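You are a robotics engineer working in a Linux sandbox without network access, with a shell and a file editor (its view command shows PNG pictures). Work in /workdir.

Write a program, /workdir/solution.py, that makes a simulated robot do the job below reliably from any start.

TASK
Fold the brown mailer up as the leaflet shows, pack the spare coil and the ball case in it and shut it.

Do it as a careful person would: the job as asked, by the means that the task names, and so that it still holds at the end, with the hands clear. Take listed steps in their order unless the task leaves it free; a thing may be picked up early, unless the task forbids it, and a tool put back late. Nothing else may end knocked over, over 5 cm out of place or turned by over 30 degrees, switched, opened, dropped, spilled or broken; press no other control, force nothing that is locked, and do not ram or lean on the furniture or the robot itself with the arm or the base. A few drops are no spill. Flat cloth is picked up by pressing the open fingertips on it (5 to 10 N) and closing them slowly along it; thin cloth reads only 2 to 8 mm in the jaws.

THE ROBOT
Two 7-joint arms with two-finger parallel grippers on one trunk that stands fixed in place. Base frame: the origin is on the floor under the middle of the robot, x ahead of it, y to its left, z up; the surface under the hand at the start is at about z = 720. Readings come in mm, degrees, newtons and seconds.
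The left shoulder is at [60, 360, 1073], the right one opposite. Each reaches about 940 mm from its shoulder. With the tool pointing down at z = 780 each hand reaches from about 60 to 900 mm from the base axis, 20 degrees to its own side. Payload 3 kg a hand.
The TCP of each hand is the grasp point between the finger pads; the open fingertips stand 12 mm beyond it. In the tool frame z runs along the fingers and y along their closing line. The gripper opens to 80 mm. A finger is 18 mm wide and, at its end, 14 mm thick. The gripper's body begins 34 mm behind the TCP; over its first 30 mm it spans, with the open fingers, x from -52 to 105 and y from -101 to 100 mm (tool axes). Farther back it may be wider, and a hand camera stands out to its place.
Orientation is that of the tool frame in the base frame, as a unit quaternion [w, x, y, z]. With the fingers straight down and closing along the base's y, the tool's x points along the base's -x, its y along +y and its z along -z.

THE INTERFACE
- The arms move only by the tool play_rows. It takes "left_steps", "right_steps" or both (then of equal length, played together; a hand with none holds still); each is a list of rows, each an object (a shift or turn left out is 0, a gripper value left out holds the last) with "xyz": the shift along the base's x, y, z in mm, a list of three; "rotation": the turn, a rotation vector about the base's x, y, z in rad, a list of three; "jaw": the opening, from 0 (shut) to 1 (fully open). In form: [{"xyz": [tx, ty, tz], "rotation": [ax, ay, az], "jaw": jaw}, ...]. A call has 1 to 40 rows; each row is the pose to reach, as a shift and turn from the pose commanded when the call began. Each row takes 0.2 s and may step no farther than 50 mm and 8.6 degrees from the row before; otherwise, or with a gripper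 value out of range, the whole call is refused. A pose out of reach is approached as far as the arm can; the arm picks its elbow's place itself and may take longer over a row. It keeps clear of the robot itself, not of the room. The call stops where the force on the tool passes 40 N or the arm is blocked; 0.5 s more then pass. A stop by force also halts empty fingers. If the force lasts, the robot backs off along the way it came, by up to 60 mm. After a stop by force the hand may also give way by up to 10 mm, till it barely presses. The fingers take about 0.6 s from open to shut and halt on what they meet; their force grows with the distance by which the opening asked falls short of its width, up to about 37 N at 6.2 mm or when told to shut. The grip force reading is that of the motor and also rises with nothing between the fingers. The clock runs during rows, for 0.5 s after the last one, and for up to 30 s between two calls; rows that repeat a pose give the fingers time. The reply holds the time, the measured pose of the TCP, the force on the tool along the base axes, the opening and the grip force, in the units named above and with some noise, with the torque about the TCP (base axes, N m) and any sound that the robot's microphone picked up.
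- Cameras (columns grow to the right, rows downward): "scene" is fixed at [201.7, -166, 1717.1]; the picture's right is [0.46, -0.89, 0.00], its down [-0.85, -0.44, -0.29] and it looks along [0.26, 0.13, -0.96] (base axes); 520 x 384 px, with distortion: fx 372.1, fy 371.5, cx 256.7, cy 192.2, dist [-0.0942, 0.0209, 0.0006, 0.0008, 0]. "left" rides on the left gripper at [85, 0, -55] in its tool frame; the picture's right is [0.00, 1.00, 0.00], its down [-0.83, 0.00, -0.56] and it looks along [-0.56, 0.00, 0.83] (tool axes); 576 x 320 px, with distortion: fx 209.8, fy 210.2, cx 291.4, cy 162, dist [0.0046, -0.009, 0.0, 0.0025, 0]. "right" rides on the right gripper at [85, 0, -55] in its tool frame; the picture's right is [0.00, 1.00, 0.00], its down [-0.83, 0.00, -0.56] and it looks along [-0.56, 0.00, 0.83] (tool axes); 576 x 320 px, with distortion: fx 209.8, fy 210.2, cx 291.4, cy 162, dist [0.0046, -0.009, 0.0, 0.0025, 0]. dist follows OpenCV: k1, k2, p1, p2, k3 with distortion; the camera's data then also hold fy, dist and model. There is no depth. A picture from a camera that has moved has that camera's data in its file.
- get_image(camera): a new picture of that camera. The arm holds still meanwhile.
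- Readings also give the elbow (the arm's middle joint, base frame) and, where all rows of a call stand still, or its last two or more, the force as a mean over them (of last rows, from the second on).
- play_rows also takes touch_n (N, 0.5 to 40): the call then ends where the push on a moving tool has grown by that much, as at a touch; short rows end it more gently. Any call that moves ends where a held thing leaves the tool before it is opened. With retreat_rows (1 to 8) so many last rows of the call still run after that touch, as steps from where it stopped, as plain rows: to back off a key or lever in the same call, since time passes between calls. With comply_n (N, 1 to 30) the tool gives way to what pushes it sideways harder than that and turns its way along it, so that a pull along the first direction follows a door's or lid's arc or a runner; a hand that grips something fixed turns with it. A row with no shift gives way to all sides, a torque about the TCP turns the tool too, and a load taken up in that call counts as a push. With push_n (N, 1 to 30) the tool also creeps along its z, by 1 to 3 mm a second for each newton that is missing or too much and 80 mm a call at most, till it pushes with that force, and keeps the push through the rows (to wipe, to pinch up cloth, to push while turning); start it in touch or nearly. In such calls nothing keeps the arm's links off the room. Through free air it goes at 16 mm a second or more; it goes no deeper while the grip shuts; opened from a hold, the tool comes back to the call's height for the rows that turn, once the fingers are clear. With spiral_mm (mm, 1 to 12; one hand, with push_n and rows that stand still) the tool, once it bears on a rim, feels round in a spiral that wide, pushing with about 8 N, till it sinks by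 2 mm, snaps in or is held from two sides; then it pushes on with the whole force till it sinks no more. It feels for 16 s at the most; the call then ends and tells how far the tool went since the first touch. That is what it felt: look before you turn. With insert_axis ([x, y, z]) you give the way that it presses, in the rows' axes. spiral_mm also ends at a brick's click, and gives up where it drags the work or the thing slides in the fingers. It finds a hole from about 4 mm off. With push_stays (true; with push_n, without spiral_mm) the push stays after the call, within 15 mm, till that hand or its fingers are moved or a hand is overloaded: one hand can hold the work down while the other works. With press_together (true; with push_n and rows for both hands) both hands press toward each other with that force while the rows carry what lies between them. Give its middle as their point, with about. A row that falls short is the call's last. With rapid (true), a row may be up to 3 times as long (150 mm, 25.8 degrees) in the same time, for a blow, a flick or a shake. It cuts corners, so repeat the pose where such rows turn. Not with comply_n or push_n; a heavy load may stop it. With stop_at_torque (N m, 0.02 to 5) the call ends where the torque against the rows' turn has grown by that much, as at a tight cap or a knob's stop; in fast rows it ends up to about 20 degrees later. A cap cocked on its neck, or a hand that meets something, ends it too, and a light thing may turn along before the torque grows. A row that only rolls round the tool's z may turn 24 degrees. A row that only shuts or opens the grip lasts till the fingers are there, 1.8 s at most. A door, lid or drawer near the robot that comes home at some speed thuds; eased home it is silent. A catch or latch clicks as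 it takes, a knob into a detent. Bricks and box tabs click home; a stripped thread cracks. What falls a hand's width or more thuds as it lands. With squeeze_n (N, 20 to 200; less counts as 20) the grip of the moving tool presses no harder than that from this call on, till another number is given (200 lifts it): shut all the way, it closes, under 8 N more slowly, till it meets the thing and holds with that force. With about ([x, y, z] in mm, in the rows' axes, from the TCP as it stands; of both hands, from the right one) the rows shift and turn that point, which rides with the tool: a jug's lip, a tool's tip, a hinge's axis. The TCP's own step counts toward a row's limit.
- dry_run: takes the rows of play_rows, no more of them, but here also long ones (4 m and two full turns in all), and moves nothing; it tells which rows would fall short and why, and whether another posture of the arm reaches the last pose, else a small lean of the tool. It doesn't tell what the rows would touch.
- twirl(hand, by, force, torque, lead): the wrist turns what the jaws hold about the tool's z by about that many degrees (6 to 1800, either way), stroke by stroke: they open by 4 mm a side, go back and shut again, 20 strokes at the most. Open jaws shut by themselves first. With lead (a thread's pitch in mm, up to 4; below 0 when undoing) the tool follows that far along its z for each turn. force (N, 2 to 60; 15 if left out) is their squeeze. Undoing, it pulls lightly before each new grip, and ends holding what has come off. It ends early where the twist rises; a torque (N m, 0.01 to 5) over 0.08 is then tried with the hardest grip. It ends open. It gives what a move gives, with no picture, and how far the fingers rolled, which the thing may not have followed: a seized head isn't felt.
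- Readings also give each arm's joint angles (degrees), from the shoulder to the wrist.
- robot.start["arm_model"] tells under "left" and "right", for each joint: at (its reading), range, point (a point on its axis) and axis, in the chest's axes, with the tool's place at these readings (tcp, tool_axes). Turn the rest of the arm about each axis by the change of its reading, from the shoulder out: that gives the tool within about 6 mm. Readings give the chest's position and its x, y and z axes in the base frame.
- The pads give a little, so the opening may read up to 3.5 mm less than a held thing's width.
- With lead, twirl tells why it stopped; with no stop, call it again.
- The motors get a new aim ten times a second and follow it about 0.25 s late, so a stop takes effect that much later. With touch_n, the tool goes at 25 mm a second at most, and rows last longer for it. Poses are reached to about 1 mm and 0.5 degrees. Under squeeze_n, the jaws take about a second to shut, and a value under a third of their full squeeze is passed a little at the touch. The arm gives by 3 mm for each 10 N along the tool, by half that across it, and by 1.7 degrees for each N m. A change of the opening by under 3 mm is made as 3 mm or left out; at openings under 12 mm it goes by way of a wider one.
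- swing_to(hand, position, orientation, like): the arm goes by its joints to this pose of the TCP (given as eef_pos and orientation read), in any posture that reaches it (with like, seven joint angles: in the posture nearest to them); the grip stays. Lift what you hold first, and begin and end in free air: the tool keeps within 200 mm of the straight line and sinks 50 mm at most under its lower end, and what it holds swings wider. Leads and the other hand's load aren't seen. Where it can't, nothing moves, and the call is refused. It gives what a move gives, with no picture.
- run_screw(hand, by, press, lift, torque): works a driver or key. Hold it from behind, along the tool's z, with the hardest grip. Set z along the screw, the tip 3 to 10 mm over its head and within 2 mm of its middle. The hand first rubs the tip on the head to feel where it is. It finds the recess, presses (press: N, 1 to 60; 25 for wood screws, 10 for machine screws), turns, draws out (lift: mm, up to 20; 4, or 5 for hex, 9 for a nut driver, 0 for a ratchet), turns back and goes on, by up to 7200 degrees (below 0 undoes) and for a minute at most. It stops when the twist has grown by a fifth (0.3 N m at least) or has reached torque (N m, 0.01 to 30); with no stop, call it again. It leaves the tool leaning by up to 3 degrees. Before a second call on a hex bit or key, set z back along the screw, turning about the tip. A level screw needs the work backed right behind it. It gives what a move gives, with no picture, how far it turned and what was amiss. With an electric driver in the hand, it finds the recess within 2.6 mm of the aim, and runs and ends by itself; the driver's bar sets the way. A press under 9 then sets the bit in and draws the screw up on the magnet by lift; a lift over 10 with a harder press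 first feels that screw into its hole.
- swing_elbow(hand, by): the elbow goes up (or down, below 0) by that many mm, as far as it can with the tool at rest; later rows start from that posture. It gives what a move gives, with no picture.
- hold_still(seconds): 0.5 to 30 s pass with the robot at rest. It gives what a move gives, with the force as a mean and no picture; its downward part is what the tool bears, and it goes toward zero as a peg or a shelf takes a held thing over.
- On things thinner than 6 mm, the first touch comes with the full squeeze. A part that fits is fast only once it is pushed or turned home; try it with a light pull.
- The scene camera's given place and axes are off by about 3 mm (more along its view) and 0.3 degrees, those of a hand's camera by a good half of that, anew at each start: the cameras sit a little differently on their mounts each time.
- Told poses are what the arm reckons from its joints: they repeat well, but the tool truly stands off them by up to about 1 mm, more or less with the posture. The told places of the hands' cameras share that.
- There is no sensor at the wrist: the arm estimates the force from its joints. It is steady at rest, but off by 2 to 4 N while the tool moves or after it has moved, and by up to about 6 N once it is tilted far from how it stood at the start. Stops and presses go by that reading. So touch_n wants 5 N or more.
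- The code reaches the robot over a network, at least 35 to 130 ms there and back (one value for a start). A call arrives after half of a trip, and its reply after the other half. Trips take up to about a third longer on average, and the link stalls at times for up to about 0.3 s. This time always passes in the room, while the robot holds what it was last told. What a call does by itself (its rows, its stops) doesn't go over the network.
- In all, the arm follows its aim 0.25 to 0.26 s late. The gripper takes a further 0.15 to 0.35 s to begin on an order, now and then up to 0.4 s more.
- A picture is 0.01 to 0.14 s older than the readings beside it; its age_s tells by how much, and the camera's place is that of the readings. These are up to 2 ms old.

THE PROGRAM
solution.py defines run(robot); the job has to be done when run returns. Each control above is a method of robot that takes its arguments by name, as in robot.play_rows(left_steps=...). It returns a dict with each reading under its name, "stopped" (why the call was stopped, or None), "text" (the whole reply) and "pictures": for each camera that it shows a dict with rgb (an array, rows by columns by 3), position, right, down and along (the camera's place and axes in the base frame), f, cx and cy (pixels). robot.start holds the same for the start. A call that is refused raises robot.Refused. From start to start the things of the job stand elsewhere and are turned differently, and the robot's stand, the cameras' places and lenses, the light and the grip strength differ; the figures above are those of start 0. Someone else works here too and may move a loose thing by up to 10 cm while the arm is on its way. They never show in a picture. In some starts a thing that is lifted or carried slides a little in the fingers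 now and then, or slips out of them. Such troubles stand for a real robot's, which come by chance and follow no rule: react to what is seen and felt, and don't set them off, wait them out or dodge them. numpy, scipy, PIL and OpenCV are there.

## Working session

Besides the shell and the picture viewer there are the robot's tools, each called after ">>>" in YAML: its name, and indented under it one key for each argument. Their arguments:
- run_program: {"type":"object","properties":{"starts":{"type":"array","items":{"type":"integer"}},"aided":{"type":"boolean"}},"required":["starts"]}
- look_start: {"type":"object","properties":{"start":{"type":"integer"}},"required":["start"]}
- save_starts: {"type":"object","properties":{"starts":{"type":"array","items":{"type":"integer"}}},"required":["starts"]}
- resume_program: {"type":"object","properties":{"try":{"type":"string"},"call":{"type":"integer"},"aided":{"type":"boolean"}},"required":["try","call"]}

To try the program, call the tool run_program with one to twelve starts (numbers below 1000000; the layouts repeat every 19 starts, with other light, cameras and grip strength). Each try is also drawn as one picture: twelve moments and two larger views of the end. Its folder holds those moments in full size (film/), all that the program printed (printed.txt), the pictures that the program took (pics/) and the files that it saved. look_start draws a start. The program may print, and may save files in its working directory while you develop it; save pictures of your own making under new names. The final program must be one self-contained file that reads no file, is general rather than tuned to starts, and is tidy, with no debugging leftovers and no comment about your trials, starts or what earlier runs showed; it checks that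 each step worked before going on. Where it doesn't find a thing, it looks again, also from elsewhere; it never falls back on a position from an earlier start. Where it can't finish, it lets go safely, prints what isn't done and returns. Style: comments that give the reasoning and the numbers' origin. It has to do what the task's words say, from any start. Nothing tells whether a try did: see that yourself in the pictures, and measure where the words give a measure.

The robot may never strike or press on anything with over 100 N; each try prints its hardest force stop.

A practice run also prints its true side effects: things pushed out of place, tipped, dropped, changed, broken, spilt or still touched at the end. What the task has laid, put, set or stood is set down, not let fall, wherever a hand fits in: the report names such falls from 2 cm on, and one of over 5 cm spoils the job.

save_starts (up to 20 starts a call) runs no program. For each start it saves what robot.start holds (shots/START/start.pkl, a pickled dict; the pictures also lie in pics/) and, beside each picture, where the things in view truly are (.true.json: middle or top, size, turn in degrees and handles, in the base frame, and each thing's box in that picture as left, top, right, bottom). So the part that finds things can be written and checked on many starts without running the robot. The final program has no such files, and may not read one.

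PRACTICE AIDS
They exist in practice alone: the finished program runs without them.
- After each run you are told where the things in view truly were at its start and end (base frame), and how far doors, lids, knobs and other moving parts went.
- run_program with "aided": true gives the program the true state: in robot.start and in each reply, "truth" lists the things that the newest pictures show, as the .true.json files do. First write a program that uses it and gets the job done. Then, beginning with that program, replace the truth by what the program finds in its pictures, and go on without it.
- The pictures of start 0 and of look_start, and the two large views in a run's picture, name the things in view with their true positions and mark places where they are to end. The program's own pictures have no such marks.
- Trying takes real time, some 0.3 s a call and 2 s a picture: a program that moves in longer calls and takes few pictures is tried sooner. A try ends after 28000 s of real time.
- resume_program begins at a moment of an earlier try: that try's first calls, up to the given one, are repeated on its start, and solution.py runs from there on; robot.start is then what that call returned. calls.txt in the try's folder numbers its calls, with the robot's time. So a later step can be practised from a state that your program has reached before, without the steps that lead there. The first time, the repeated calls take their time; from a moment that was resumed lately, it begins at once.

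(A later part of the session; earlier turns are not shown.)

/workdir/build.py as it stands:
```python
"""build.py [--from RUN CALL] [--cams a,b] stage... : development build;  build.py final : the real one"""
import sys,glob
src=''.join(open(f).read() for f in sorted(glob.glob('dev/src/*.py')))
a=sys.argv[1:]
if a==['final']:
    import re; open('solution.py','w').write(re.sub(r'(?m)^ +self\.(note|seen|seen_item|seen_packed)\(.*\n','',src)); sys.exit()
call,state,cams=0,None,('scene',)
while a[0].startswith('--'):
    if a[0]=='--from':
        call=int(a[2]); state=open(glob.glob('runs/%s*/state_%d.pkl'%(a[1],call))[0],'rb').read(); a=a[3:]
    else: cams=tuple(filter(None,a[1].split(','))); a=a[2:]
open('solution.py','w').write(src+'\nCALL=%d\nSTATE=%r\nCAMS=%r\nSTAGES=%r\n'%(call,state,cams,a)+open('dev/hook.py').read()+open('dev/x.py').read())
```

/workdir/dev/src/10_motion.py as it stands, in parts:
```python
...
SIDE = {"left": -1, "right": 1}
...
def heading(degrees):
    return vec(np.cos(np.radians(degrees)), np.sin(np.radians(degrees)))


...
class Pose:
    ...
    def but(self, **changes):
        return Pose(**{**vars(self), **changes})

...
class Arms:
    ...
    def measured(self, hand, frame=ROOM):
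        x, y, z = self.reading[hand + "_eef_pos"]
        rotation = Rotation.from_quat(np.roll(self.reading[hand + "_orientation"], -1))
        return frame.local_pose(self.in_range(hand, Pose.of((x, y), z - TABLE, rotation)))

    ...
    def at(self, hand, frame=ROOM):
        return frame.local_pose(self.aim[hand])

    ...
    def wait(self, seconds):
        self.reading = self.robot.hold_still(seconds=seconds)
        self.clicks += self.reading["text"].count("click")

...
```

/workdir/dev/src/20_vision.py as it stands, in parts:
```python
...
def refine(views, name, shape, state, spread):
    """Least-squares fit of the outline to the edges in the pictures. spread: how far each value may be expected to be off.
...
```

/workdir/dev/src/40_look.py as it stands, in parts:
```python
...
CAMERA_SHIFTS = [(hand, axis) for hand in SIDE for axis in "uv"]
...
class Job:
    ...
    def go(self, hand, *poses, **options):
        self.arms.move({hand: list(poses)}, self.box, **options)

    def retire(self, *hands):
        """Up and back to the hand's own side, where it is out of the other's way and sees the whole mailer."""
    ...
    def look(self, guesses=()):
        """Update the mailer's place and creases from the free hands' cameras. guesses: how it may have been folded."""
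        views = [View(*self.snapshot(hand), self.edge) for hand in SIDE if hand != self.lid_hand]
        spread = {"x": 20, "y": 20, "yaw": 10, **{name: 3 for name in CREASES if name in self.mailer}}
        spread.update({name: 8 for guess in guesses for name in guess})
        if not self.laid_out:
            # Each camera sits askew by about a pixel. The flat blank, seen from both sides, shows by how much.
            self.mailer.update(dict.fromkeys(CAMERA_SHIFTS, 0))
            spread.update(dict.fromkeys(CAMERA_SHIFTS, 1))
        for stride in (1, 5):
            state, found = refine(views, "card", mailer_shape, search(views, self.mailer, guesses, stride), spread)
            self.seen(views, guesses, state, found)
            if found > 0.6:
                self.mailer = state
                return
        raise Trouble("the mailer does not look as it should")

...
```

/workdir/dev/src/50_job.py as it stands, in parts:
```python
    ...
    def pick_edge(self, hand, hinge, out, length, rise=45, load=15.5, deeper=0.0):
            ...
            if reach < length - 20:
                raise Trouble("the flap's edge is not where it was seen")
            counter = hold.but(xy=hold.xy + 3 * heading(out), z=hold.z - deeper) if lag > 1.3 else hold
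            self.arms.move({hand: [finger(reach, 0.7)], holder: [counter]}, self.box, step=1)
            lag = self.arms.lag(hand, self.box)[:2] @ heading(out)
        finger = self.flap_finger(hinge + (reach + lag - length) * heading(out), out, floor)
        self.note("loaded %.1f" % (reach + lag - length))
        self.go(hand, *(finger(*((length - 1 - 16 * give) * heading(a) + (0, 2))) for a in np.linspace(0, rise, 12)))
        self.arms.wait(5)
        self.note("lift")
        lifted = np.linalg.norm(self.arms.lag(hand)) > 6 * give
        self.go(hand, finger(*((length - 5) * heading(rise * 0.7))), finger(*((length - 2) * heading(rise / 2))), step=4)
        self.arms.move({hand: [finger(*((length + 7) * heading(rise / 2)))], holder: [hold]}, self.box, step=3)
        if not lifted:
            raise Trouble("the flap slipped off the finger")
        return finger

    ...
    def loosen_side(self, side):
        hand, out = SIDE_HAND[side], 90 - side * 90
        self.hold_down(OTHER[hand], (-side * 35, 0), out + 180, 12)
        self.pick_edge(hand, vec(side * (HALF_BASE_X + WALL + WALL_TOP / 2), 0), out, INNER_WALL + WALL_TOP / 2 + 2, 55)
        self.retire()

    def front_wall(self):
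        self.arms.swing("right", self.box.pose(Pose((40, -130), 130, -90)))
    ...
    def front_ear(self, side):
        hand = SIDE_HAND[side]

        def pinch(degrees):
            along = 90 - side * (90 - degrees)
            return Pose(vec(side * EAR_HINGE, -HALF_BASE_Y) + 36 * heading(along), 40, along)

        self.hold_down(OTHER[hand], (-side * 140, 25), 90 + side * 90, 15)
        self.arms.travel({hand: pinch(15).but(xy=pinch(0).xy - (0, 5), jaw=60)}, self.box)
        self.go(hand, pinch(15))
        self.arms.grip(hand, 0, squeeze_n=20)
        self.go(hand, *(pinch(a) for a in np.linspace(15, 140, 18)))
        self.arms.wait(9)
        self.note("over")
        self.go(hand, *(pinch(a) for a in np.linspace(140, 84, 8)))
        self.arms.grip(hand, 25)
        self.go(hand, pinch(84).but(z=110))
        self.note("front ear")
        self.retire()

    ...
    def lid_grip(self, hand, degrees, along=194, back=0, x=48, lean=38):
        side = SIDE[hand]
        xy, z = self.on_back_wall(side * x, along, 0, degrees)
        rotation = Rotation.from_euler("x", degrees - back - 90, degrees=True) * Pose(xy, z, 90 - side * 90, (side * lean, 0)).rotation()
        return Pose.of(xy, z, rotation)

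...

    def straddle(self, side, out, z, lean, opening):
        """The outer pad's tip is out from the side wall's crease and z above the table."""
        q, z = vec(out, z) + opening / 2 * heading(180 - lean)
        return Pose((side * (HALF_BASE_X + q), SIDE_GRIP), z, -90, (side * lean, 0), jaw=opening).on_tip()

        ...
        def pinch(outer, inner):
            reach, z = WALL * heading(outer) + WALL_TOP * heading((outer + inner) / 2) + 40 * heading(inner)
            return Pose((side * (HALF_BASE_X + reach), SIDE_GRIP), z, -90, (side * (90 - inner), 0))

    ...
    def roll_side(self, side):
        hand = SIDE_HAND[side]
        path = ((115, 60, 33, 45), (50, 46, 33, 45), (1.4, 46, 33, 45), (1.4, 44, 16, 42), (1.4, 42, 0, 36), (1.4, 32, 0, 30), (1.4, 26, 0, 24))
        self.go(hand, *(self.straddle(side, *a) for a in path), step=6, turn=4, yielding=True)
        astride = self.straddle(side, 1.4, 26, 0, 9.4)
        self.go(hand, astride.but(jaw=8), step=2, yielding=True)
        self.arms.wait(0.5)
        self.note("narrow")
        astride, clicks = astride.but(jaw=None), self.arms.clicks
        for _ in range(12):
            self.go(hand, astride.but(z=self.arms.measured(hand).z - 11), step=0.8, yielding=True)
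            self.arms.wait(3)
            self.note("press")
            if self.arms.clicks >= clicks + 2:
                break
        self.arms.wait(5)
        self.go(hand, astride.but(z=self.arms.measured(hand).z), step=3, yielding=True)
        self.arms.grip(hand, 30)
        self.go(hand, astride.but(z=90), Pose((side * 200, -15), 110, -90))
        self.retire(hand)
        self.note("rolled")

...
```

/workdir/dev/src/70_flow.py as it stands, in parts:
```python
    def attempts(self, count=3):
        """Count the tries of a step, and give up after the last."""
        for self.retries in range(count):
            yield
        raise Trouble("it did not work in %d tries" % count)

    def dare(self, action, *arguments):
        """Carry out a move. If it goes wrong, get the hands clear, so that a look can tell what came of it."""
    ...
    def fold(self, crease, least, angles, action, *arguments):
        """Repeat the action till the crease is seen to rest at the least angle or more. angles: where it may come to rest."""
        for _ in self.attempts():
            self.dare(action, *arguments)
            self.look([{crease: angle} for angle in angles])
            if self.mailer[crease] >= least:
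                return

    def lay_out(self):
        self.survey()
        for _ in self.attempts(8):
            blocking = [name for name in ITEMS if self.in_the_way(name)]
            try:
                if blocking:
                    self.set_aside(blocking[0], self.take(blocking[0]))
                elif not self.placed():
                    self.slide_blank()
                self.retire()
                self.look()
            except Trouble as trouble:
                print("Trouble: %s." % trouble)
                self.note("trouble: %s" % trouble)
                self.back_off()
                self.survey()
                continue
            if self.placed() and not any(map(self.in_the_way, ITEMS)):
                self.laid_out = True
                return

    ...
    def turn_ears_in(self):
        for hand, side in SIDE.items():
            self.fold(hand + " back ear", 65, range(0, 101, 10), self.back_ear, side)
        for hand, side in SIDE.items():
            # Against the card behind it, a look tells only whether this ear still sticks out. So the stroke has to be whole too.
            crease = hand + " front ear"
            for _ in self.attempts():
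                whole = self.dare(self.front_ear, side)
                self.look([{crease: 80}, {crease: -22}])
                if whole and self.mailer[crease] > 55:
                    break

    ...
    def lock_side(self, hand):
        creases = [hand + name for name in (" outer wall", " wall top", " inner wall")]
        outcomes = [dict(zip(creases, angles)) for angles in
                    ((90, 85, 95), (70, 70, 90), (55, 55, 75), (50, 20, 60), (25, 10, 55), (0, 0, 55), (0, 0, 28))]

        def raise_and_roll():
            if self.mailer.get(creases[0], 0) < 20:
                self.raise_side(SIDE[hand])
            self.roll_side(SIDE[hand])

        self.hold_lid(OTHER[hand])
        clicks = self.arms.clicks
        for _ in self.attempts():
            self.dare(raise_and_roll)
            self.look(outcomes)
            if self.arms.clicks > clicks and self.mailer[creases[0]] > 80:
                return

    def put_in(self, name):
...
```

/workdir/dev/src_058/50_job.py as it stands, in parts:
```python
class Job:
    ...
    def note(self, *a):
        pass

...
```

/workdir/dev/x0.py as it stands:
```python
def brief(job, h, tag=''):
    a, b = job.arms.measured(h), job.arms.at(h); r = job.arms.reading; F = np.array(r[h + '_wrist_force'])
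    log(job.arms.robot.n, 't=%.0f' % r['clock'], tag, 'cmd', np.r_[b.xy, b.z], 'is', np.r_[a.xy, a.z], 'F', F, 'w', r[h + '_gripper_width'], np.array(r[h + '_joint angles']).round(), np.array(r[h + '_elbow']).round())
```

>>> resume_program:
  try: "072_start32"
  call: 265
  aided: true

```text
start 32: the program ran to its end; ended at 618 s after 73 calls; force stops 0; side effects: none; picture: runs/075_start32/film.png
truly, at the start (base frame, mm): brown mailer middle [593.0, 75.0, 721.0], turned -132.0 degrees; spare coil middle [721.0, 412.0, 729.0], turned -151.0 degrees; brown mailer inside top [596.0, 72.0, 723.0], turned -132.0 degrees; ball case middle [704.0, -171.0, 729.0], turned 99.0 degrees; brown mailer left front ear middle [604.0, 210.0, 721.0], turned to -0.0 degrees (shut 90.0, open 0.0); brown mailer left wall top middle [695.0, 189.0, 721.0], turned to 0.0 degrees (shut 90.0, open 0.0); brown mailer left outer wall middle [672.0, 164.0, 721.0], turned to -0.0 degrees (shut 90.0, open 0.0); brown mailer left inner wall middle [717.0, 214.0, 721.0], turned to 0.0 degrees (shut 90.0, open 0.0); brown mailer right lid wing middle [650.0, -109.0, 721.0], turned to 0.0 degrees (shut 90.0, open 0.0); brown mailer front wall middle [531.0, 130.0, 721.0], turned to 0.0 degrees (shut 90.0, open 0.0); brown mailer right back ear middle [582.0, -60.0, 721.0], turned to 0.0 degrees (shut 90.0, open 0.0); brown mailer right inner wall middle [469.0, -64.0, 721.0], turned to 0.0 degrees (shut 90.0, open 0.0); brown mailer right wall top middle [491.0, -39.0, 721.0], turned to 0.0 degrees (shut 90.0, open 0.0); brown mailer right outer wall middle [514.0, -14.0, 721.0], turned to -0.0 degrees (shut 90.0, open 0.0); brown mailer left back ear middle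 [726.0, 102.0, 721.0], turned to 0.0 degrees (shut 90.0, open 0.0); brown mailer lid middle [716.0, -34.0, 721.0], turned to -0.0 degrees (shut 90.0, open 0.0)
truly, at the end (base frame, mm): brown mailer middle [503.0, 27.0, 760.0], turned -99.0 degrees; spare coil middle [721.0, 412.0, 729.0], turned -151.0 degrees; brown mailer inside top [507.0, 27.0, 758.0], turned -99.0 degrees; ball case middle [580.0, -319.0, 729.0], turned 89.0 degrees; brown mailer left wall top middle [558.0, 147.0, 794.0], turned to 39.4 degrees (shut 90.0, open 0.0); brown mailer left front ear middle [516.0, 115.0, 806.0], turned to 80.1 degrees (shut 90.0, open 0.0); brown mailer right inner wall middle [487.0, -154.0, 771.0], turned to 29.3 degrees (shut 90.0, open 0.0); brown mailer right front ear middle [490.0, -61.0, 807.0], turned to 80.2 degrees (shut 90.0, open 0.0); brown mailer left inner wall middle [563.0, 118.0, 803.0], turned to 71.6 degrees (shut 90.0, open 0.0); brown mailer left outer wall middle [536.0, 131.0, 776.0], turned to 50.8 degrees (shut 90.0, open 0.0); brown mailer right wall top middle [480.0, -124.0, 761.0], turned to 0.8 degrees (shut 90.0, open 0.0); brown mailer right outer wall middle [485.0, -91.0, 760.0], turned to 0.1 degrees (shut 90.0, open 0.0); brown mailer front wall middle [486.0, 30.0, 822.0], turned to 82.1 degrees (shut 90.0, open 0.0); brown mailer right back ear middle [554.0, -68.0, 745.0], turned to 86.4 degrees (shut 90.0, open 0.0); brown mailer left back ear middle [580.0, 103.0, 745.0], turned to 86.6 degrees (shut 90.0, open 0.0); brown mailer right lid wing middle [635.0, -93.0, 722.0], turned to 0.4 degrees (shut 90.0, open 0.0)
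truly, parts that move: brown mailer left front ear turns from 90 (shut) to 0 (open) degrees: -0 at the start, -0 to 97 on the way, 80.1 at the end; brown mailer left wall top turns from 90 (shut) to 0 (open) degrees: 0 at the start, -0.2 to 69.2 on the way, 39.4 at the end; brown mailer left outer wall turns from 90 (shut) to 0 (open) degrees: -0 at the start, -0 to 91.2 on the way, 50.8 at the end; brown mailer left inner wall turns from 90 (shut) to 0 (open) degrees: 0 at the start, 0 to 133.6 on the way, 71.6 at the end; brown mailer right lid wing turns from 90 (shut) to 0 (open) degrees: 0 at the start, 0 to 0.4 on the way, 0.4 at the end; brown mailer front wall turns from 90 (shut) to 0 (open) degrees: 0 at the start, 0 to 86.9 on the way, 82.1 at the end; brown mailer right back ear turns from 90 (shut) to 0 (open) degrees: 0 at the start, 0 to 86.5 on the way, 86.4 at the end; brown mailer right inner wall turns from 90 (shut) to 0 (open) degrees: 0 at the start, 0 to 29.4 on the way, 29.3 at the end
```

```bash
cd /workdir; cut -c1-250 runs/075_start32/log.txt
```

```text
267 t=491 back: box(-2 -3 0) bw=84 tf=-1 || r(48 57 194) e(0 1 4) F(4 2 10) w3 | 
== call 267 after job.go("right", job.lid_grip("right", 89, 188), step=2); job.note("back")
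274 t=514 raised: box(-2 -4 1) z1 tilt1 fw=83 lbe=90 lfe=90 liw=22 low=90 lwt=0 || l(-75 -15 104) e(-1 0 -1) F(-2 1 -3) w3 | r(49 57 193) e(1 1 4) F(2 0 10) w3 | 
278 t=521 side: box(-2 -3 0) lbe=87 lfe=81 liw=43 low=50 || l(-190 -15 138) e(1 0 1) F(0 0 0) w45 | r(48 57 193) e(0 1 4) F(3 1 12) w3 | 
== call 278 after job.raise_side(-1)
283 t=534 narrow: box(-2 -4 1) lbe=90 lfe=90 liw=124 low=90 lwt=50 || l(-85 -15 39) e(0 0 1) F(-1 1 4) w12 | r(48 57 193) e(0 1 4) F(2 0 9) w3 | 
286 t=541 press: box(-2 -4 1) liw=119 lwt=59 || l(-86 -14 33) e(-1 1 5) F(-5 -1 14) w10 | r(48 57 193) e(0 1 4) F(3 0 8) w3 | 
289 t=547 press: box(-1 -4 1) liw=109 lwt=69 || l(-86 -14 32) e(-1 1 10) F(-7 -6 26) w11 | r(48 57 193) e(0 1 4) F(4 0 8) w3 | 
292 t=551 press: box(-1 -4 1)  || l(-86 -13 32) e(-1 2 11) F(-6 -2 26) w10 | r(49 57 193) e(1 1 4) F(3 0 8) w3 | 
295 t=556 press: box(-1 -4 1)  || l(-86 -13 32) e(-1 2 11) F(-7 -3 27) w10 | r(49 57 193) e(1 1 4) F(4 1 8) w3 | 
298 t=560 press: box(-1 -4 1)  || l(-85 -13 32) e(0 2 11) F(-6 -2 27) w10 | r(49 57 193) e(1 1 3) F(4 0 8) w3 | 
301 t=565 press: box(-1 -4 1)  || l(-85 -13 32) e(0 2 11) F(-6 -1 27) w10 | r(49 57 193) e(1 1 3) F(3 0 8) w3 | 
304 t=570 press: box(-1 -3 1)  || l(-85 -13 32) e(0 2 11) F(-6 -1 27) w10 | r(49 56 193) e(1 1 3) F(4 0 7) w3 | 
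307 t=574 press: box(-1 -3 1)  || l(-85 -13 32) e(0 2 11) F(-5 -1 27) w10 | r(49 56 193) e(1 1 3) F(4 1 7) w3 | 
310 t=578 press: box(-1 -3 1)  || l(-85 -13 32) e(0 2 11) F(-5 -1 26) w10 | r(49 56 193) e(1 1 3) F(4 1 8) w3 | 
313 t=583 press: box(-1 -3 1)  || l(-85 -13 32) e(0 2 11) F(-5 -1 26) w10 | r(49 56 193) e(1 1 3) F(4 1 7) w3 | 
316 t=588 press: box(-1 -3 1)  || l(-85 -13 32) e(0 2 11) F(-5 -1 26) w10 | r(49 56 193) e(1 1 3) F(4 1 7) w3 | 
319 t=592 press: box(0 -3 1)  || l(-85 -13 32) e(0 2 11) F(-5 -1 26) w10 | r(49 56 192) e(1 1 3) F(4 0 7) w3 | 
327 t=608 rolled: box(-2 -6 1) lbe=87 liw=72 || r(47 56 192) e(-1 1 3) F(-1 1 10) w3 | 
== call 327 after job.roll_side(-1)
== call 333 after job.drop_lid()
335 t=617 LOOK 0.16 (522 37 -103) err(14.3 -15.7 4.2) low=57/51 lwt=70/39 liw=90/72
335 t=617 LOOK 0.16 (523 37 -106) err(15.2 -16.1 7.2) low=53/51 lwt=51/39 liw=90/72
TROUBLE the mailer does not look as it should
338 t=617 trouble: box(-2 -36 -7) z39 tilt47 lfe=80 low=51 lwt=39 || 
```

```bash
cd /workdir; python3 - <<'EOF'
import sys; sys.path.insert(0,'dev'); from ed import sub
sub('50_job.py',("""        self.note("narrow")
""","""        self.note("narrow")
        self.lean_lid(95)
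        self.note("leant")
"""),
("""        self.arms.wait(5)
        self.go(hand, astride.but(z=self.arms.measured(hand).z), step=3, yielding=True)
""","""        self.arms.wait(5)
        self.lean_lid(90)
        self.go(hand, astride.but(z=self.arms.measured(hand).z), step=3, yielding=True)
"""),
("""    def straddle(self,""","""    def lean_lid(self, degrees):
        self.go(self.lid_hand, self.lid_grip(self.lid_hand, degrees, 188, degrees - 90), step=3)

    def straddle(self,"""))
sub('40_look.py',("spread.update(dict.fromkeys(CAMERA_SHIFTS, 1))","spread.update(dict.fromkeys(CAMERA_SHIFTS, 0.25))"))
EOF
python3 build.py --from 075_start32 278 'job.roll_side(-1)' 'job.drop_lid()' 'job.look([{"left outer wall":a,"left wall top":a,"left inner wall":90} for a in (90,70,50)])' 'job.hold_lid("left")'  'job.raise_side(1)' 'job.roll_side(1)' 'job.drop_lid()' 'job.look([{"right outer wall":a,"right wall top":a,"right inner wall":90} for a in (90,70,50)])'
```

```text
(no output)
```

>>> resume_program:
  try: "075_start32"
  call: 278
  aided: true

```text
start 32: the program ran to its end; ended at 623 s after 63 calls; force stops 0; side effects: none; picture: runs/076_start32/film.png
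truly, at the start (base frame, mm): brown mailer middle [593.0, 75.0, 721.0], turned -132.0 degrees; spare coil middle [721.0, 412.0, 729.0], turned -151.0 degrees; brown mailer inside top [596.0, 72.0, 723.0], turned -132.0 degrees; ball case middle [704.0, -171.0, 729.0], turned 99.0 degrees; brown mailer left front ear middle [604.0, 210.0, 721.0], turned to -0.0 degrees (shut 90.0, open 0.0); brown mailer left wall top middle [695.0, 189.0, 721.0], turned to 0.0 degrees (shut 90.0, open 0.0); brown mailer left outer wall middle [672.0, 164.0, 721.0], turned to -0.0 degrees (shut 90.0, open 0.0); brown mailer left inner wall middle [717.0, 214.0, 721.0], turned to 0.0 degrees (shut 90.0, open 0.0); brown mailer right lid wing middle [650.0, -109.0, 721.0], turned to 0.0 degrees (shut 90.0, open 0.0); brown mailer front wall middle [531.0, 130.0, 721.0], turned to 0.0 degrees (shut 90.0, open 0.0); brown mailer right back ear middle [582.0, -60.0, 721.0], turned to 0.0 degrees (shut 90.0, open 0.0); brown mailer right inner wall middle [469.0, -64.0, 721.0], turned to 0.0 degrees (shut 90.0, open 0.0); brown mailer right wall top middle [491.0, -39.0, 721.0], turned to 0.0 degrees (shut 90.0, open 0.0); brown mailer right outer wall middle [514.0, -14.0, 721.0], turned to -0.0 degrees (shut 90.0, open 0.0); brown mailer left back ear middle [726.0, 102.0, 721.0], turned to 0.0 degrees (shut 90.0, open 0.0); brown mailer lid middle [716.0, -34.0, 721.0], turned to -0.0 degrees (shut 90.0, open 0.0)
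truly, at the end (base frame, mm): brown mailer middle [479.0, 33.0, 721.0], turned -99.0 degrees; spare coil middle [721.0, 412.0, 729.0], turned -151.0 degrees; brown mailer inside top [483.0, 32.0, 723.0], turned -99.0 degrees; ball case middle [580.0, -319.0, 729.0], turned 89.0 degrees; brown mailer right lid wing middle [589.0, -85.0, 805.0], turned to 0.3 degrees (shut 90.0, open 0.0); brown mailer left wall top middle [498.0, 158.0, 773.0], turned to 39.4 degrees (shut 90.0, open 0.0); brown mailer left inner wall middle [493.0, 129.0, 785.0], turned to 71.9 degrees (shut 90.0, open 0.0); brown mailer left lid wing middle [619.0, 112.0, 805.0], turned to 0.2 degrees (shut 90.0, open 0.0); brown mailer tuck flap middle [653.0, 6.0, 865.0], turned to 1.4 degrees (shut 90.0, open 0.0); brown mailer right inner wall middle [451.0, -147.0, 737.0], turned to 29.3 degrees (shut 90.0, open 0.0); brown mailer right back ear middle [521.0, -61.0, 758.0], turned to 86.3 degrees (shut 90.0, open 0.0); brown mailer left back ear middle [547.0, 110.0, 758.0], turned to 86.1 degrees (shut 90.0, open 0.0); brown mailer left outer wall middle [495.0, 139.0, 745.0], turned to 51.2 degrees (shut 90.0, open 0.0); brown mailer left front ear middle [458.0, 126.0, 753.0], turned to 80.1 degrees (shut 90.0, open 0.0); brown mailer lid middle [604.0, 14.0, 805.0], turned to 3.8 degrees (shut 90.0, open 0.0); brown mailer right wall top middle [456.0, -118.0, 722.0], turned to 0.8 degrees (shut 90.0, open 0.0)
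truly, parts that move: brown mailer left front ear turns from 90 (shut) to 0 (open) degrees: -0 at the start, -0 to 94.8 on the way, 80.1 at the end; brown mailer left wall top turns from 90 (shut) to 0 (open) degrees: 0 at the start, -0.2 to 69.6 on the way, 39.4 at the end; brown mailer left outer wall turns from 90 (shut) to 0 (open) degrees: -0 at the start, -0 to 90.8 on the way, 51.2 at the end; brown mailer left inner wall turns from 90 (shut) to 0 (open) degrees: 0 at the start, 0 to 133 on the way, 71.9 at the end; brown mailer right lid wing turns from 90 (shut) to 0 (open) degrees: 0 at the start, 0 to 0.3 on the way, 0.3 at the end; brown mailer front wall turns from 90 (shut) to 0 (open) degrees: 0 at the start, 0 to 86.9 on the way, 81.9 at the end; brown mailer right back ear turns from 90 (shut) to 0 (open) degrees: 0 at the start, 0 to 86.5 on the way, 86.3 at the end; brown mailer right inner wall turns from 90 (shut) to 0 (open) degrees: 0 at the start, 0 to 29.4 on the way, 29.3 at the end
```

```bash
cd /workdir; cut -c1-250 runs/076_start32/log.txt
```

```text
283 t=535 narrow: box(-2 -5 1) lbe=90 lfe=90 liw=123 low=90 lwt=52 || l(-86 -15 39) e(-1 0 1) F(-3 2 4) w11 | r(48 56 193) e(0 1 4) F(2 1 9) w3 | 
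285 t=537 leant: box(-2 -6 0) lwt=57 l=16 tf=-8 || l(-86 -16 38) e(-1 -1 0) F(-3 1 4) w10 | r(48 38 192) e(0 2 3) F(0 2 7) w3 | 
288 t=544 press: box(-1 -6 0) liw=119 lwt=60 || l(-86 -14 33) e(-1 1 5) F(-7 -1 13) w10 | r(49 38 192) e(1 2 3) F(1 1 6) w3 | 
291 t=550 press: box(-1 -6 0) liw=109 lwt=70 l=11 || l(-86 -14 32) e(-1 1 10) F(-6 -4 26) w10 | r(49 38 192) e(1 2 4) F(1 1 7) w3 | 
294 t=555 press: box(-1 -6 0) bw=87 || l(-86 -14 32) e(-1 1 11) F(-8 -4 28) w10 | r(49 38 192) e(1 2 4) F(1 1 8) w3 | 
297 t=559 press: box(-1 -6 0)  || l(-86 -13 32) e(-1 2 11) F(-7 -4 28) w10 | r(49 38 192) e(1 2 4) F(1 1 8) w3 | 
300 t=564 press: box(-1 -6 0)  || l(-86 -13 32) e(-1 2 11) F(-7 -1 25) w10 | r(49 38 192) e(1 2 4) F(1 1 7) w3 | 
303 t=568 press: box(-1 -5 0)  || l(-86 -13 32) e(-1 2 11) F(-7 -3 26) w10 | r(49 38 192) e(1 2 4) F(1 1 8) w3 | 
306 t=573 press: box(-1 -5 0)  || l(-85 -13 32) e(0 2 11) F(-6 -2 26) w10 | r(50 37 192) e(2 1 4) F(2 1 8) w3 | 
309 t=578 press: box(0 -5 0)  || l(-85 -13 32) e(0 2 11) F(-6 -4 26) w10 | r(50 37 192) e(2 1 4) F(2 1 8) w3 | 
312 t=582 press: box(0 -5 0)  || l(-85 -13 32) e(0 2 11) F(-6 -3 26) w10 | r(50 37 192) e(2 1 4) F(2 1 7) w3 | 
315 t=587 press: box(0 -5 0)  || l(-85 -13 32) e(0 2 11) F(-6 -3 26) w10 | r(50 37 192) e(2 1 4) F(2 1 7) w3 | 
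318 t=591 press: box(0 -5 0)  || l(-85 -13 32) e(0 2 11) F(-5 -2 27) w10 | r(50 37 192) e(2 1 4) F(2 0 8) w3 | 
321 t=596 press: box(0 -5 0)  || l(-85 -13 32) e(0 2 11) F(-6 -2 26) w10 | r(50 37 192) e(2 1 4) F(2 1 7) w3 | 
330 t=613 rolled: box(-2 -8 1) bw=81 lbe=86 liw=72 tf=-1 || r(47 53 192) e(-1 1 3) F(0 0 8) w3 | 
== call 330 after job.roll_side(-1)
== call 336 after job.drop_lid()
338 t=622 LOOK 0.14 (531 39 -100) err(14.4 -50.2 0.6) low=70/51 lwt=73/39 liw=90/72
338 t=622 LOOK 0.29 (488 46 -100) err(14.6 -6.2 1.4) low=72/51 lwt=90/39 liw=90/72
TROUBLE the mailer does not look as it should
341 t=622 trouble: box(-8 -61 -7) lfe=80 low=51 lwt=39 l=4 || 
```

```bash
cd /workdir; python3 - <<'EOF'
import sys; sys.path.insert(0,'dev'); from ed import sub
sub('50_job.py',("""        self.note("narrow")
        self.lean_lid(95)
        self.note("leant")
""","""        self.note("narrow")
"""),
("""        astride = self.straddle(side, 1.4, 26, 0, 9.4)
""","""        self.lean_lid(94)
        self.note("leant")
        astride = self.straddle(side, 1.4, 26, 0, 9.4)
"""),
("+ 36 * heading(along), 40, along)","+ 43 * heading(along), 38, along)"),
("""np.linspace(15, 140, 18)))
        self.arms.wait(9)""","""np.linspace(15, 153, 20)))
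        self.arms.wait(11)"""),
("np.linspace(140, 84, 8)","np.linspace(153, 90, 9)"),
("pinch(84).but(z=110)","pinch(90).but(z=110)"))
sub('40_look.py',("""        if not self.laid_out:
            # Each camera sits askew by about a pixel. The flat blank, seen from both sides, shows by how much.
            self.mailer.update(dict.fromkeys(CAMERA_SHIFTS, 0))
            spread.update(dict.fromkeys(CAMERA_SHIFTS, 0.25))
""",""),
("""                self.mailer = state
                return
""","""                self.mailer = state
                return views
"""))
sub('70_flow.py',("""                self.retire()
                self.look()
            except Trouble""","""                self.retire()
                views = self.look()
            except Trouble"""),
("""                self.laid_out = True
""","""                # Each camera sits askew by about a pixel. The flat blank, placed by both together, shows by how much.
                self.mailer, _ = refine(views, "card", mailer_shape, {**self.mailer, **dict.fromkeys(CAMERA_SHIFTS, 0)},
                                        dict.fromkeys(CAMERA_SHIFTS, 2))
                self.laid_out = True
"""),
("((90, 85, 95), (70, 70, 90), (55, 55, 75), (50, 20, 60), (25, 10, 55), (0, 0, 55), (0, 0, 28))]","((90, 85, 95), (70, 60, 85), (51, 39, 72), (48, 3, 42), (25, 10, 55), (0, 0, 55), (0, 0, 28))]"),
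("""        clicks = self.arms.clicks
        for _ in self.attempts():
            self.dare(raise_and_roll)
            self.look(outcomes)
            if self.arms.clicks > clicks and self.mailer[creases[0]] > 80:
                return
""","""        for _ in self.attempts():
            self.dare(raise_and_roll)
            # A wall that is not locked springs out again, which shows best from nearly above it.
            now = self.arms.at(hand, self.box)
            self.go(hand, now.but(xy=(SIDE[hand] * 110, now.xy[1])))
            self.look(outcomes)
            self.retire(hand)
            if self.mailer[creases[0]] > 78:
                return
"""),
("self.look([{crease: 80}, {crease: -22}])","self.look([{crease: 87}, {crease: -22}])"))
EOF
cat dev/all.sh; sed -n 1,200p dev/fake.py | head -30
```

```text
python3 dev/fake.py $1 $2 -92 'job.loosen_side(-1)' 'job.loosen_side(1)' 'job.front_wall()' 'job.back_ear(-1)' 'job.back_ear(1)' 'job.front_ear(-1)' 'job.front_ear(1)' 'job.mailer["back wall"]=0;job.back_wall()' 'job.mailer["back wall"]=90;job.mailer["x"]-=25;job.stand_back_wall()' 'job.raise_side(-1)' 'job.roll_side(-1)' 'job.hold_lid("left")' 'job.raise_side(1)' 'job.roll_side(1)' 'job.hold_lid("right",30,198)' 'job.wing(-1)' 'job.hold_lid("left",30,198)' 'job.wing(1)' 'job.hold_lid(None)' 'job.bend_flap("left")' 'job.shut("left")' | sed 's/dev0 //'
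"""offline stand-in: kinematics only. usage: python3 dev/fake.py X,X Y YAW stage..."""
import pickle,sys,glob,numpy as np
sys.path.insert(0,'dev'); from kin import Arm; import model
from scipy.spatial.transform import Rotation as Rot
st=pickle.load(open('shots/7/start.pkl','rb')); ARM={h:Arm(st,h) for h in('left','right')}
RAD={'fore':51,'hub':51,'plate':48,'l6':51,'l7':51,'palm':36,'cam':30,'fing':14}
def segs(h,q):
    t,R,P,A=ARM[h].fk(q); z=R[:,2]
    M=np.array([A[4],-A[5]]).T; s=np.linalg.lstsq(M,P[5]-P[4],rcond=None)[0]; W=P[4]+A[4]*s[0]
    top=t+z*((W-t)@z); f=A[4]*np.sign(A[4]@(W-P[3])); a=A[5]*(1 if h=='right' else -1)
    return {'fore':(W-384*f,W-200*f),'hub':(W,W+85*a),'plate':(W+75*a,W-200*f+20*a),'l6':(W,top),'l7':(top-z*30,t-z*125),'palm':(t-z*65-R[:,1]*70,t-z*65+R[:,1]*70),'cam':(t-z*65-R[:,0]*25,t-z*65+R[:,0]*82),'fing':(t,t-z*40)},P[3]
U=np.linspace(0,1,14)[:,None]
def cloud(h,q):
    S,E=segs(h,q); return np.vstack([a+(b-a)*U for a,b in S.values()]),np.repeat([RAD[k] for k in S],14),[k for k in S for _ in range(14)],E
import os; V=os.environ.get('V'); np.set_printoptions(precision=0,suppress=True,linewidth=200)
class Fake:
    C=None; foot=1000
    class Refused(Exception): pass
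    def __init__(s):
        s.q={h:np.array(st[h+'_joint angles']) for h in ARM}; s.cmd={h:ARM[h].fk(s.q[h])[:2] for h in ARM}; s.n=0; s.t=0; s.w={h:80 for h in ARM}; s.start=s.reply(); s.reset()
    def reset(s): s.worst=(999,); s.lim=(999,); s.elb=(0,); s.far=(999,); s.err=0; s.low={}; s.q3=0; s.dev=0; s.wall=0
    def reply(s):
        r={'stopped':None,'text':'','clock':s.t}
        for h in ARM:
            p,R=s.cmd[h]; r[h+'_eef_pos']=[p[0],p[1],max(p[2],732.3)]; r[h+'_orientation']=np.roll(Rot.from_matrix(R).as_quat(),1); r[h+'_gripper_width']=max(s.w[h],2.8); r[h+'_wrist_force']=[0,0,15]; r[h+'_joint angles']=s.q[h]
        return r
    def hold_still(s,seconds): s.t+=seconds; return s.reply()
    def swing_to(s,hand,position,orientation,like):
        s.n+=1; A=ARM[hand]; s.cmd[hand]=(np.array(position),Rot.from_quat(np.roll(orientation,-1)).as_matrix()); q0=s.q[hand]; q1=A.follow(like,*s.cmd[hand],n=12)
        for u in np.linspace(0,1,15):
```

```bash
cd /workdir; cp dev/x0.py dev/x.py; python3 dev/fake.py 385,520,590 20 -92 'job.front_ear(-1)' 'job.front_ear(1)' 2>&1 | cut -c1-220; python3 build.py '0:11'
```

```text
base x 385
front_ear(-1)          gap(21,palm/hub,14) lim(8,lq4,7) elb(-355,5) wall-393 leaf(173,palm,6) q3 46 dev0 t36
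front_ear(1)           gap(34,hub/palm,27) lim(12,rq4,21) elb(-355,19) wall-393 leaf(164,palm,20) q3 43 dev0 t36
base x 520
front_ear(-1)          gap(44,palm/hub,14) lim(28,lq7,10) elb(-355,5) wall-392 leaf(171,palm,6) q3 29 dev0 t36
front_ear(1)           gap(40,hub/l7,24) lim(31,rq4,21) elb(-355,19) wall-392 leaf(162,palm,20) q3 30 dev0 t36
base x 590
front_ear(-1)          gap(55,cam/cam,10) lim(21,lq7,10) elb(-342,5) wall-381 leaf(171,palm,6) q3 30 dev0 t36
front_ear(1)           gap(50,hub/l7,24) lim(27,rq7,24) elb(-342,19) wall-381 leaf(162,palm,20) q3 30 dev0 t36
```

>>> run_program:
  starts: [32,36,19,20]
  aided: true

```text
start 32: the program ran to its end; ended at 1047 s after 571 calls; force stops 1, the hardest at 40 N; side effects: none; picture: runs/077_start32/film.png
truly, at the start (base frame, mm): brown mailer middle [593.0, 75.0, 721.0], turned -132.0 degrees; spare coil middle [721.0, 412.0, 729.0], turned -151.0 degrees; brown mailer inside top [596.0, 72.0, 723.0], turned -132.0 degrees; ball case middle [704.0, -171.0, 729.0], turned 99.0 degrees; brown mailer left front ear middle [604.0, 210.0, 721.0], turned to -0.0 degrees (shut 90.0, open 0.0); brown mailer left wall top middle [695.0, 189.0, 721.0], turned to 0.0 degrees (shut 90.0, open 0.0); brown mailer left outer wall middle [672.0, 164.0, 721.0], turned to -0.0 degrees (shut 90.0, open 0.0); brown mailer left inner wall middle [717.0, 214.0, 721.0], turned to 0.0 degrees (shut 90.0, open 0.0); brown mailer right lid wing middle [650.0, -109.0, 721.0], turned to 0.0 degrees (shut 90.0, open 0.0); brown mailer front wall middle [531.0, 130.0, 721.0], turned to 0.0 degrees (shut 90.0, open 0.0); brown mailer right back ear middle [582.0, -60.0, 721.0], turned to 0.0 degrees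 (shut 90.0, open 0.0); brown mailer right inner wall middle [469.0, -64.0, 721.0], turned to 0.0 degrees (shut 90.0, open 0.0); brown mailer right wall top middle [491.0, -39.0, 721.0], turned to 0.0 degrees (shut 90.0, open 0.0); brown mailer right outer wall middle [514.0, -14.0, 721.0], turned to -0.0 degrees (shut 90.0, open 0.0); brown mailer left back ear middle [726.0, 102.0, 721.0], turned to 0.0 degrees (shut 90.0, open 0.0); brown mailer lid middle [716.0, -34.0, 721.0], turned to -0.0 degrees (shut 90.0, open 0.0)
truly, at the end (base frame, mm): brown mailer right wall top middle [541.0, -56.0, 783.0], turned to 80.2 degrees (shut 90.0, open 0.0); brown mailer left wall top middle [548.0, 114.0, 783.0], turned to 79.2 degrees (shut 90.0, open 0.0); brown mailer right outer wall middle [541.0, -59.0, 752.0], turned to 89.6 degrees (shut 90.0, open 0.0); brown mailer right lid wing middle [543.0, -47.0, 758.0], turned to 91.3 degrees (shut 90.0, open 0.0); brown mailer left outer wall middle [549.0, 117.0, 752.0], turned to 89.6 degrees (shut 90.0, open 0.0); brown mailer right inner wall middle [541.0, -52.0, 754.0], turned to 99.1 degrees (shut 90.0, open 0.0); brown mailer left inner wall middle [548.0, 110.0, 754.0], turned to 100.0 degrees (shut 90.0, open 0.0); brown mailer lid middle [545.0, 29.0, 780.0], turned to 91.5 degrees (shut 90.0, open 0.0); brown mailer front wall middle [492.0, 31.0, 752.0], turned to 89.3 degrees (shut 90.0, open 0.0)
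truly, parts that move: brown mailer left front ear turns from 90 (shut) to 0 (open) degrees: -0 at the start, -29.7 to 142.8 on the way, 89.5 at the end; brown mailer left wall top turns from 90 (shut) to 0 (open) degrees: 0 at the start, -0.8 to 81.3 on the way, 79.2 at the end; brown mailer left outer wall turns from 90 (shut) to 0 (open) degrees: -0 at the start, -3.1 to 90.5 on the way, 89.6 at the end; brown mailer left inner wall turns from 90 (shut) to 0 (open) degrees: 0 at the start, 0 to 131.6 on the way, 100 at the end; brown mailer right lid wing turns from 90 (shut) to 0 (open) degrees: 0 at the start, 0 to 153.6 on the way, 91.3 at the end; brown mailer front wall turns from 90 (shut) to 0 (open) degrees: 0 at the start, 0 to 147.4 on the way, 89.3 at the end; brown mailer right back ear turns from 90 (shut) to 0 (open) degrees: 0 at the start, 0 to 145.3 on the way, 89.5 at the end; brown mailer right inner wall turns from 90 (shut) to 0 (open) degrees: 0 at the start, 0 to 138.3 on the way, 99.1 at the end

start 36: the program ran to its end; ended at 1008 s after 546 calls; force stops 1, the hardest at 40 N; side effects: none; picture: runs/077_start36/film.png
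truly, at the start (base frame, mm): brown mailer middle [377.0, 141.0, 721.0], turned -85.0 degrees; spare coil middle [579.0, 300.0, 729.0], turned -76.0 degrees; brown mailer inside top [381.0, 141.0, 723.0], turned -85.0 degrees; ball case middle [642.0, -284.0, 729.0], turned 172.0 degrees; leaflet middle [782.0, 22.0, 853.0], turned -95.0 degrees; brown mailer left back ear middle [448.0, 256.0, 721.0], turned to 0.0 degrees (shut 90.0, open 0.0); brown mailer left outer wall middle [366.0, 259.0, 721.0], turned to -0.0 degrees (shut 90.0, open 0.0); brown mailer left wall top middle [362.0, 293.0, 721.0], turned to 0.0 degrees (shut 90.0, open 0.0); brown mailer left inner wall middle [359.0, 326.0, 721.0], turned to 0.0 degrees (shut 90.0, open 0.0); brown mailer left lid wing middle [531.0, 255.0, 721.0], turned to 0.0 degrees (shut 90.0, open 0.0); brown mailer back wall middle [460.0, 149.0, 721.0], turned to -0.0 degrees (shut 90.0, open 0.0); brown mailer left front ear middle [285.0, 241.0, 721.0], turned to -0.0 degrees (shut 90.0, open 0.0); brown mailer lid middle [541.0, 157.0, 721.0], turned to -0.0 degrees (shut 90.0, open 0.0); brown mailer front wall middle [295.0, 133.0, 721.0], turned to 0.0 degrees (shut 90.0, open 0.0); brown mailer right lid wing middle [550.0, 58.0, 721.0], turned to 0.0 degrees (shut 90.0, open 0.0); brown mailer tuck flap middle [618.0, 164.0, 721.0], turned to -0.0 degrees (shut 90.0, open 0.0)
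truly, at the end (base frame, mm): brown mailer right wall top middle [449.0, -53.0, 783.0], turned to 78.8 degrees (shut 90.0, open 0.0); brown mailer left wall top middle [451.0, 117.0, 783.0], turned to 81.1 degrees (shut 90.0, open 0.0); brown mailer right outer wall middle [449.0, -57.0, 752.0], turned to 89.6 degrees (shut 90.0, open 0.0); brown mailer right lid wing middle [451.0, -45.0, 758.0], turned to 90.8 degrees (shut 90.0, open 0.0); brown mailer left outer wall middle [451.0, 120.0, 752.0], turned to 89.6 degrees (shut 90.0, open 0.0); brown mailer left lid wing middle [452.0, 108.0, 758.0], turned to 91.4 degrees (shut 90.0, open 0.0); brown mailer right inner wall middle [449.0, -50.0, 754.0], turned to 100.4 degrees (shut 90.0, open 0.0); brown mailer left inner wall middle [451.0, 113.0, 754.0], turned to 98.2 degrees (shut 90.0, open 0.0); brown mailer lid middle [451.0, 32.0, 780.0], turned to 91.5 degrees (shut 90.0, open 0.0); brown mailer back wall middle [502.0, 31.0, 752.0], turned to 91.1 degrees (shut 90.0, open 0.0); brown mailer front wall middle [397.0, 32.0, 752.0], turned to 89.2 degrees (shut 90.0, open 0.0); leaflet middle [782.0, 22.0, 853.0], turned -95.0 degrees
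truly, parts that move: brown mailer left back ear turns from 90 (shut) to 0 (open) degrees: 0 at the start, 0 to 146.2 on the way, 89.5 at the end; brown mailer left outer wall turns from 90 (shut) to 0 (open) degrees: -0 at the start, -3 to 90.5 on the way, 89.6 at the end; brown mailer left wall top turns from 90 (shut) to 0 (open) degrees: 0 at the start, -1 to 82.9 on the way, 81.1 at the end; brown mailer left inner wall turns from 90 (shut) to 0 (open) degrees: 0 at the start, 0 to 127.6 on the way, 98.2 at the end; brown mailer left lid wing turns from 90 (shut) to 0 (open) degrees: 0 at the start, 0 to 154.2 on the way, 91.4 at the end; brown mailer back wall turns from 90 (shut) to 0 (open) degrees: -0 at the start, -0 to 91.3 on the way, 91.1 at the end; brown mailer left front ear turns from 90 (shut) to 0 (open) degrees: -0 at the start, -36.2 to 142.9 on the way, 89.5 at the end; brown mailer lid turns from 90 (shut) to 0 (open) degrees: -0 at the start, -7.3 to 91.5 on the way, 91.5 at the end
Trouble: the flap slipped off the finger.

start 19: the program ran to its end; ended at 922 s after 511 calls; force stops 0; side effects: none; picture: runs/077_start19/film.png
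truly, at the start (base frame, mm): brown mailer middle [381.0, -62.0, 721.0], turned -98.0 degrees; spare coil middle [616.0, 227.0, 729.0], turned 70.0 degrees; brown mailer inside top [385.0, -62.0, 723.0], turned -98.0 degrees; ball case middle [493.0, -387.0, 729.0], turned -76.0 degrees; brown mailer right back ear middle [447.0, -179.0, 721.0], turned to 0.0 degrees (shut 90.0, open 0.0); brown mailer right lid wing middle [531.0, -182.0, 721.0], turned to 0.0 degrees (shut 90.0, open 0.0); brown mailer right inner wall middle [356.0, -246.0, 721.0], turned to 0.0 degrees (shut 90.0, open 0.0); brown mailer right wall top middle [361.0, -213.0, 721.0], turned to 0.0 degrees (shut 90.0, open 0.0); brown mailer right outer wall middle [365.0, -180.0, 721.0], turned to -0.0 degrees (shut 90.0, open 0.0); brown mailer left inner wall middle [405.0, 123.0, 721.0], turned to 0.0 degrees (shut 90.0, open 0.0); brown mailer left lid wing middle [557.0, 15.0, 721.0], turned to 0.0 degrees (shut 90.0, open 0.0); brown mailer left back ear middle [476.0, 35.0, 721.0], turned to 0.0 degrees (shut 90.0, open 0.0); brown mailer back wall middle [463.0, -72.0, 721.0], turned to -0.0 degrees (shut 90.0, open 0.0); brown mailer left wall top middle [401.0, 90.0, 721.0], turned to 0.0 degrees (shut 90.0, open 0.0); brown mailer lid middle [544.0, -83.0, 721.0], turned to -0.0 degrees (shut 90.0, open 0.0); brown mailer left outer wall middle [396.0, 56.0, 721.0], turned to -0.0 degrees (shut 90.0, open 0.0)
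truly, at the end (base frame, mm): brown mailer middle [481.0, 22.0, 721.0], turned -92.0 degrees; spare coil middle [473.0, 44.0, 732.0], turned 105.0 degrees; brown mailer inside top [485.0, 22.0, 723.0], turned -92.0 degrees; ball case middle [480.0, -11.0, 732.0], turned 179.0 degrees; brown mailer left lid wing middle [480.0, 98.0, 794.0], turned to 92.8 degrees (shut 90.0, open 0.0); brown mailer right lid wing middle [475.0, -55.0, 794.0], turned to 89.8 degrees (shut 90.0, open 0.0); brown mailer left wall top middle [483.0, 107.0, 783.0], turned to 88.1 degrees (shut 90.0, open 0.0); brown mailer right wall top middle [478.0, -63.0, 783.0], turned to 81.4 degrees (shut 90.0, open 0.0); brown mailer left outer wall middle [483.0, 110.0, 752.0], turned to 89.6 degrees (shut 90.0, open 0.0); brown mailer tuck flap middle [424.0, 23.0, 832.0], turned to 55.7 degrees (shut 90.0, open 0.0); brown mailer lid middle [490.0, 21.0, 812.0], turned to 53.5 degrees (shut 90.0, open 0.0); brown mailer right outer wall middle [478.0, -67.0, 752.0], turned to 89.6 degrees (shut 90.0, open 0.0); brown mailer back wall middle [533.0, 20.0, 752.0], turned to 91.2 degrees (shut 90.0, open 0.0); brown mailer front wall middle [429.0, 23.0, 752.0], turned to 90.8 degrees (shut 90.0, open 0.0); leaflet middle [806.0, -38.0, 853.0], turned -97.0 degrees
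truly, parts that move: brown mailer right back ear turns from 90 (shut) to 0 (open) degrees: 0 at the start, 0 to 145.9 on the way, 89.5 at the end; brown mailer right lid wing turns from 90 (shut) to 0 (open) degrees: 0 at the start, 0 to 152.3 on the way, 89.8 at the end; brown mailer right inner wall turns from 90 (shut) to 0 (open) degrees: 0 at the start, 0 to 136.8 on the way, 97.7 at the end; brown mailer right wall top turns from 90 (shut) to 0 (open) degrees: 0 at the start, -0.6 to 83 on the way, 81.4 at the end; brown mailer right outer wall turns from 90 (shut) to 0 (open) degrees: -0 at the start, -0.1 to 90.5 on the way, 89.6 at the end; brown mailer left inner wall turns from 90 (shut) to 0 (open) degrees: 0 at the start, 0 to 131.6 on the way, 91.2 at the end; brown mailer left lid wing turns from 90 (shut) to 0 (open) degrees: 0 at the start, 0 to 156.5 on the way, 92.8 at the end; brown mailer left back ear turns from 90 (shut) to 0 (open) degrees: 0 at the start, 0 to 146.5 on the way, 89.4 at the end
Trouble: stopped in row 2 (left hand): the held thing left the tool; the commanded pose is now the measured one.

start 20: the program ran to its end; ended at 881 s after 483 calls; force stops 1, the hardest at 40 N; side effects: none; picture: runs/077_start20/film.png
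truly, at the start (base frame, mm): brown mailer middle [446.0, 64.0, 721.0], turned -103.0 degrees; spare coil middle [523.0, 398.0, 729.0], turned 75.0 degrees; brown mailer inside top [450.0, 64.0, 723.0], turned -103.0 degrees; ball case middle [646.0, -158.0, 729.0], turned 46.0 degrees; brown mailer left inner wall middle [488.0, 246.0, 721.0], turned to 0.0 degrees (shut 90.0, open 0.0); brown mailer left wall top middle [480.0, 213.0, 721.0], turned to 0.0 degrees (shut 90.0, open 0.0); brown mailer left outer wall middle [473.0, 180.0, 721.0], turned to -0.0 degrees (shut 90.0, open 0.0); brown mailer left back ear middle [550.0, 151.0, 721.0], turned to 0.0 degrees (shut 90.0, open 0.0); brown mailer left front ear middle [391.0, 188.0, 721.0], turned to -0.0 degrees (shut 90.0, open 0.0); brown mailer right lid wing middle [584.0, -70.0, 721.0], turned to 0.0 degrees (shut 90.0, open 0.0); brown mailer left lid wing middle [628.0, 124.0, 721.0], turned to 0.0 degrees (shut 90.0, open 0.0); brown mailer right back ear middle [501.0, -59.0, 721.0], turned to 0.0 degrees (shut 90.0, open 0.0); brown mailer back wall middle [527.0, 46.0, 721.0], turned to -0.0 degrees (shut 90.0, open 0.0); brown mailer front wall middle [365.0, 83.0, 721.0], turned to 0.0 degrees (shut 90.0, open 0.0); brown mailer tuck flap middle [682.0, 10.0, 721.0], turned to -0.0 degrees (shut 90.0, open 0.0); brown mailer lid middle [606.0, 27.0, 721.0], turned to -0.0 degrees (shut 90.0, open 0.0)
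truly, at the end (base frame, mm): brown mailer right wall top middle [505.0, -60.0, 783.0], turned to 83.8 degrees (shut 90.0, open 0.0); brown mailer left wall top middle [507.0, 111.0, 783.0], turned to 79.5 degrees (shut 90.0, open 0.0); brown mailer right outer wall middle [505.0, -63.0, 752.0], turned to 89.6 degrees (shut 90.0, open 0.0); brown mailer right lid wing middle [507.0, -51.0, 758.0], turned to 92.7 degrees (shut 90.0, open 0.0); brown mailer left outer wall middle [507.0, 114.0, 752.0], turned to 89.6 degrees (shut 90.0, open 0.0); brown mailer right inner wall middle [505.0, -56.0, 753.0], turned to 95.5 degrees (shut 90.0, open 0.0); brown mailer left inner wall middle [507.0, 107.0, 754.0], turned to 99.7 degrees (shut 90.0, open 0.0); brown mailer lid middle [506.0, 25.0, 780.0], turned to 91.5 degrees (shut 90.0, open 0.0); brown mailer back wall middle [558.0, 25.0, 752.0], turned to 91.1 degrees (shut 90.0, open 0.0); brown mailer front wall middle [453.0, 26.0, 752.0], turned to 89.3 degrees (shut 90.0, open 0.0)
truly, parts that move: brown mailer left inner wall turns from 90 (shut) to 0 (open) degrees: 0 at the start, 0 to 131.1 on the way, 99.7 at the end; brown mailer left wall top turns from 90 (shut) to 0 (open) degrees: 0 at the start, -1.1 to 81.4 on the way, 79.5 at the end; brown mailer left outer wall turns from 90 (shut) to 0 (open) degrees: -0 at the start, -2.5 to 90.5 on the way, 89.6 at the end; brown mailer left back ear turns from 90 (shut) to 0 (open) degrees: 0 at the start, 0 to 145.4 on the way, 89.5 at the end; brown mailer left front ear turns from 90 (shut) to 0 (open) degrees: -0 at the start, -28.9 to 142.8 on the way, 89.5 at the end; brown mailer right lid wing turns from 90 (shut) to 0 (open) degrees: 0 at the start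, 0 to 156 on the way, 92.7 at the end; brown mailer left lid wing turns from 90 (shut) to 0 (open) degrees: 0 at the start, 0 to 154 on the way, 91.2 at the end; brown mailer right back ear turns from 90 (shut) to 0 (open) degrees: 0 at the start, 0 to 146 on the way, 89.5 at the end
```

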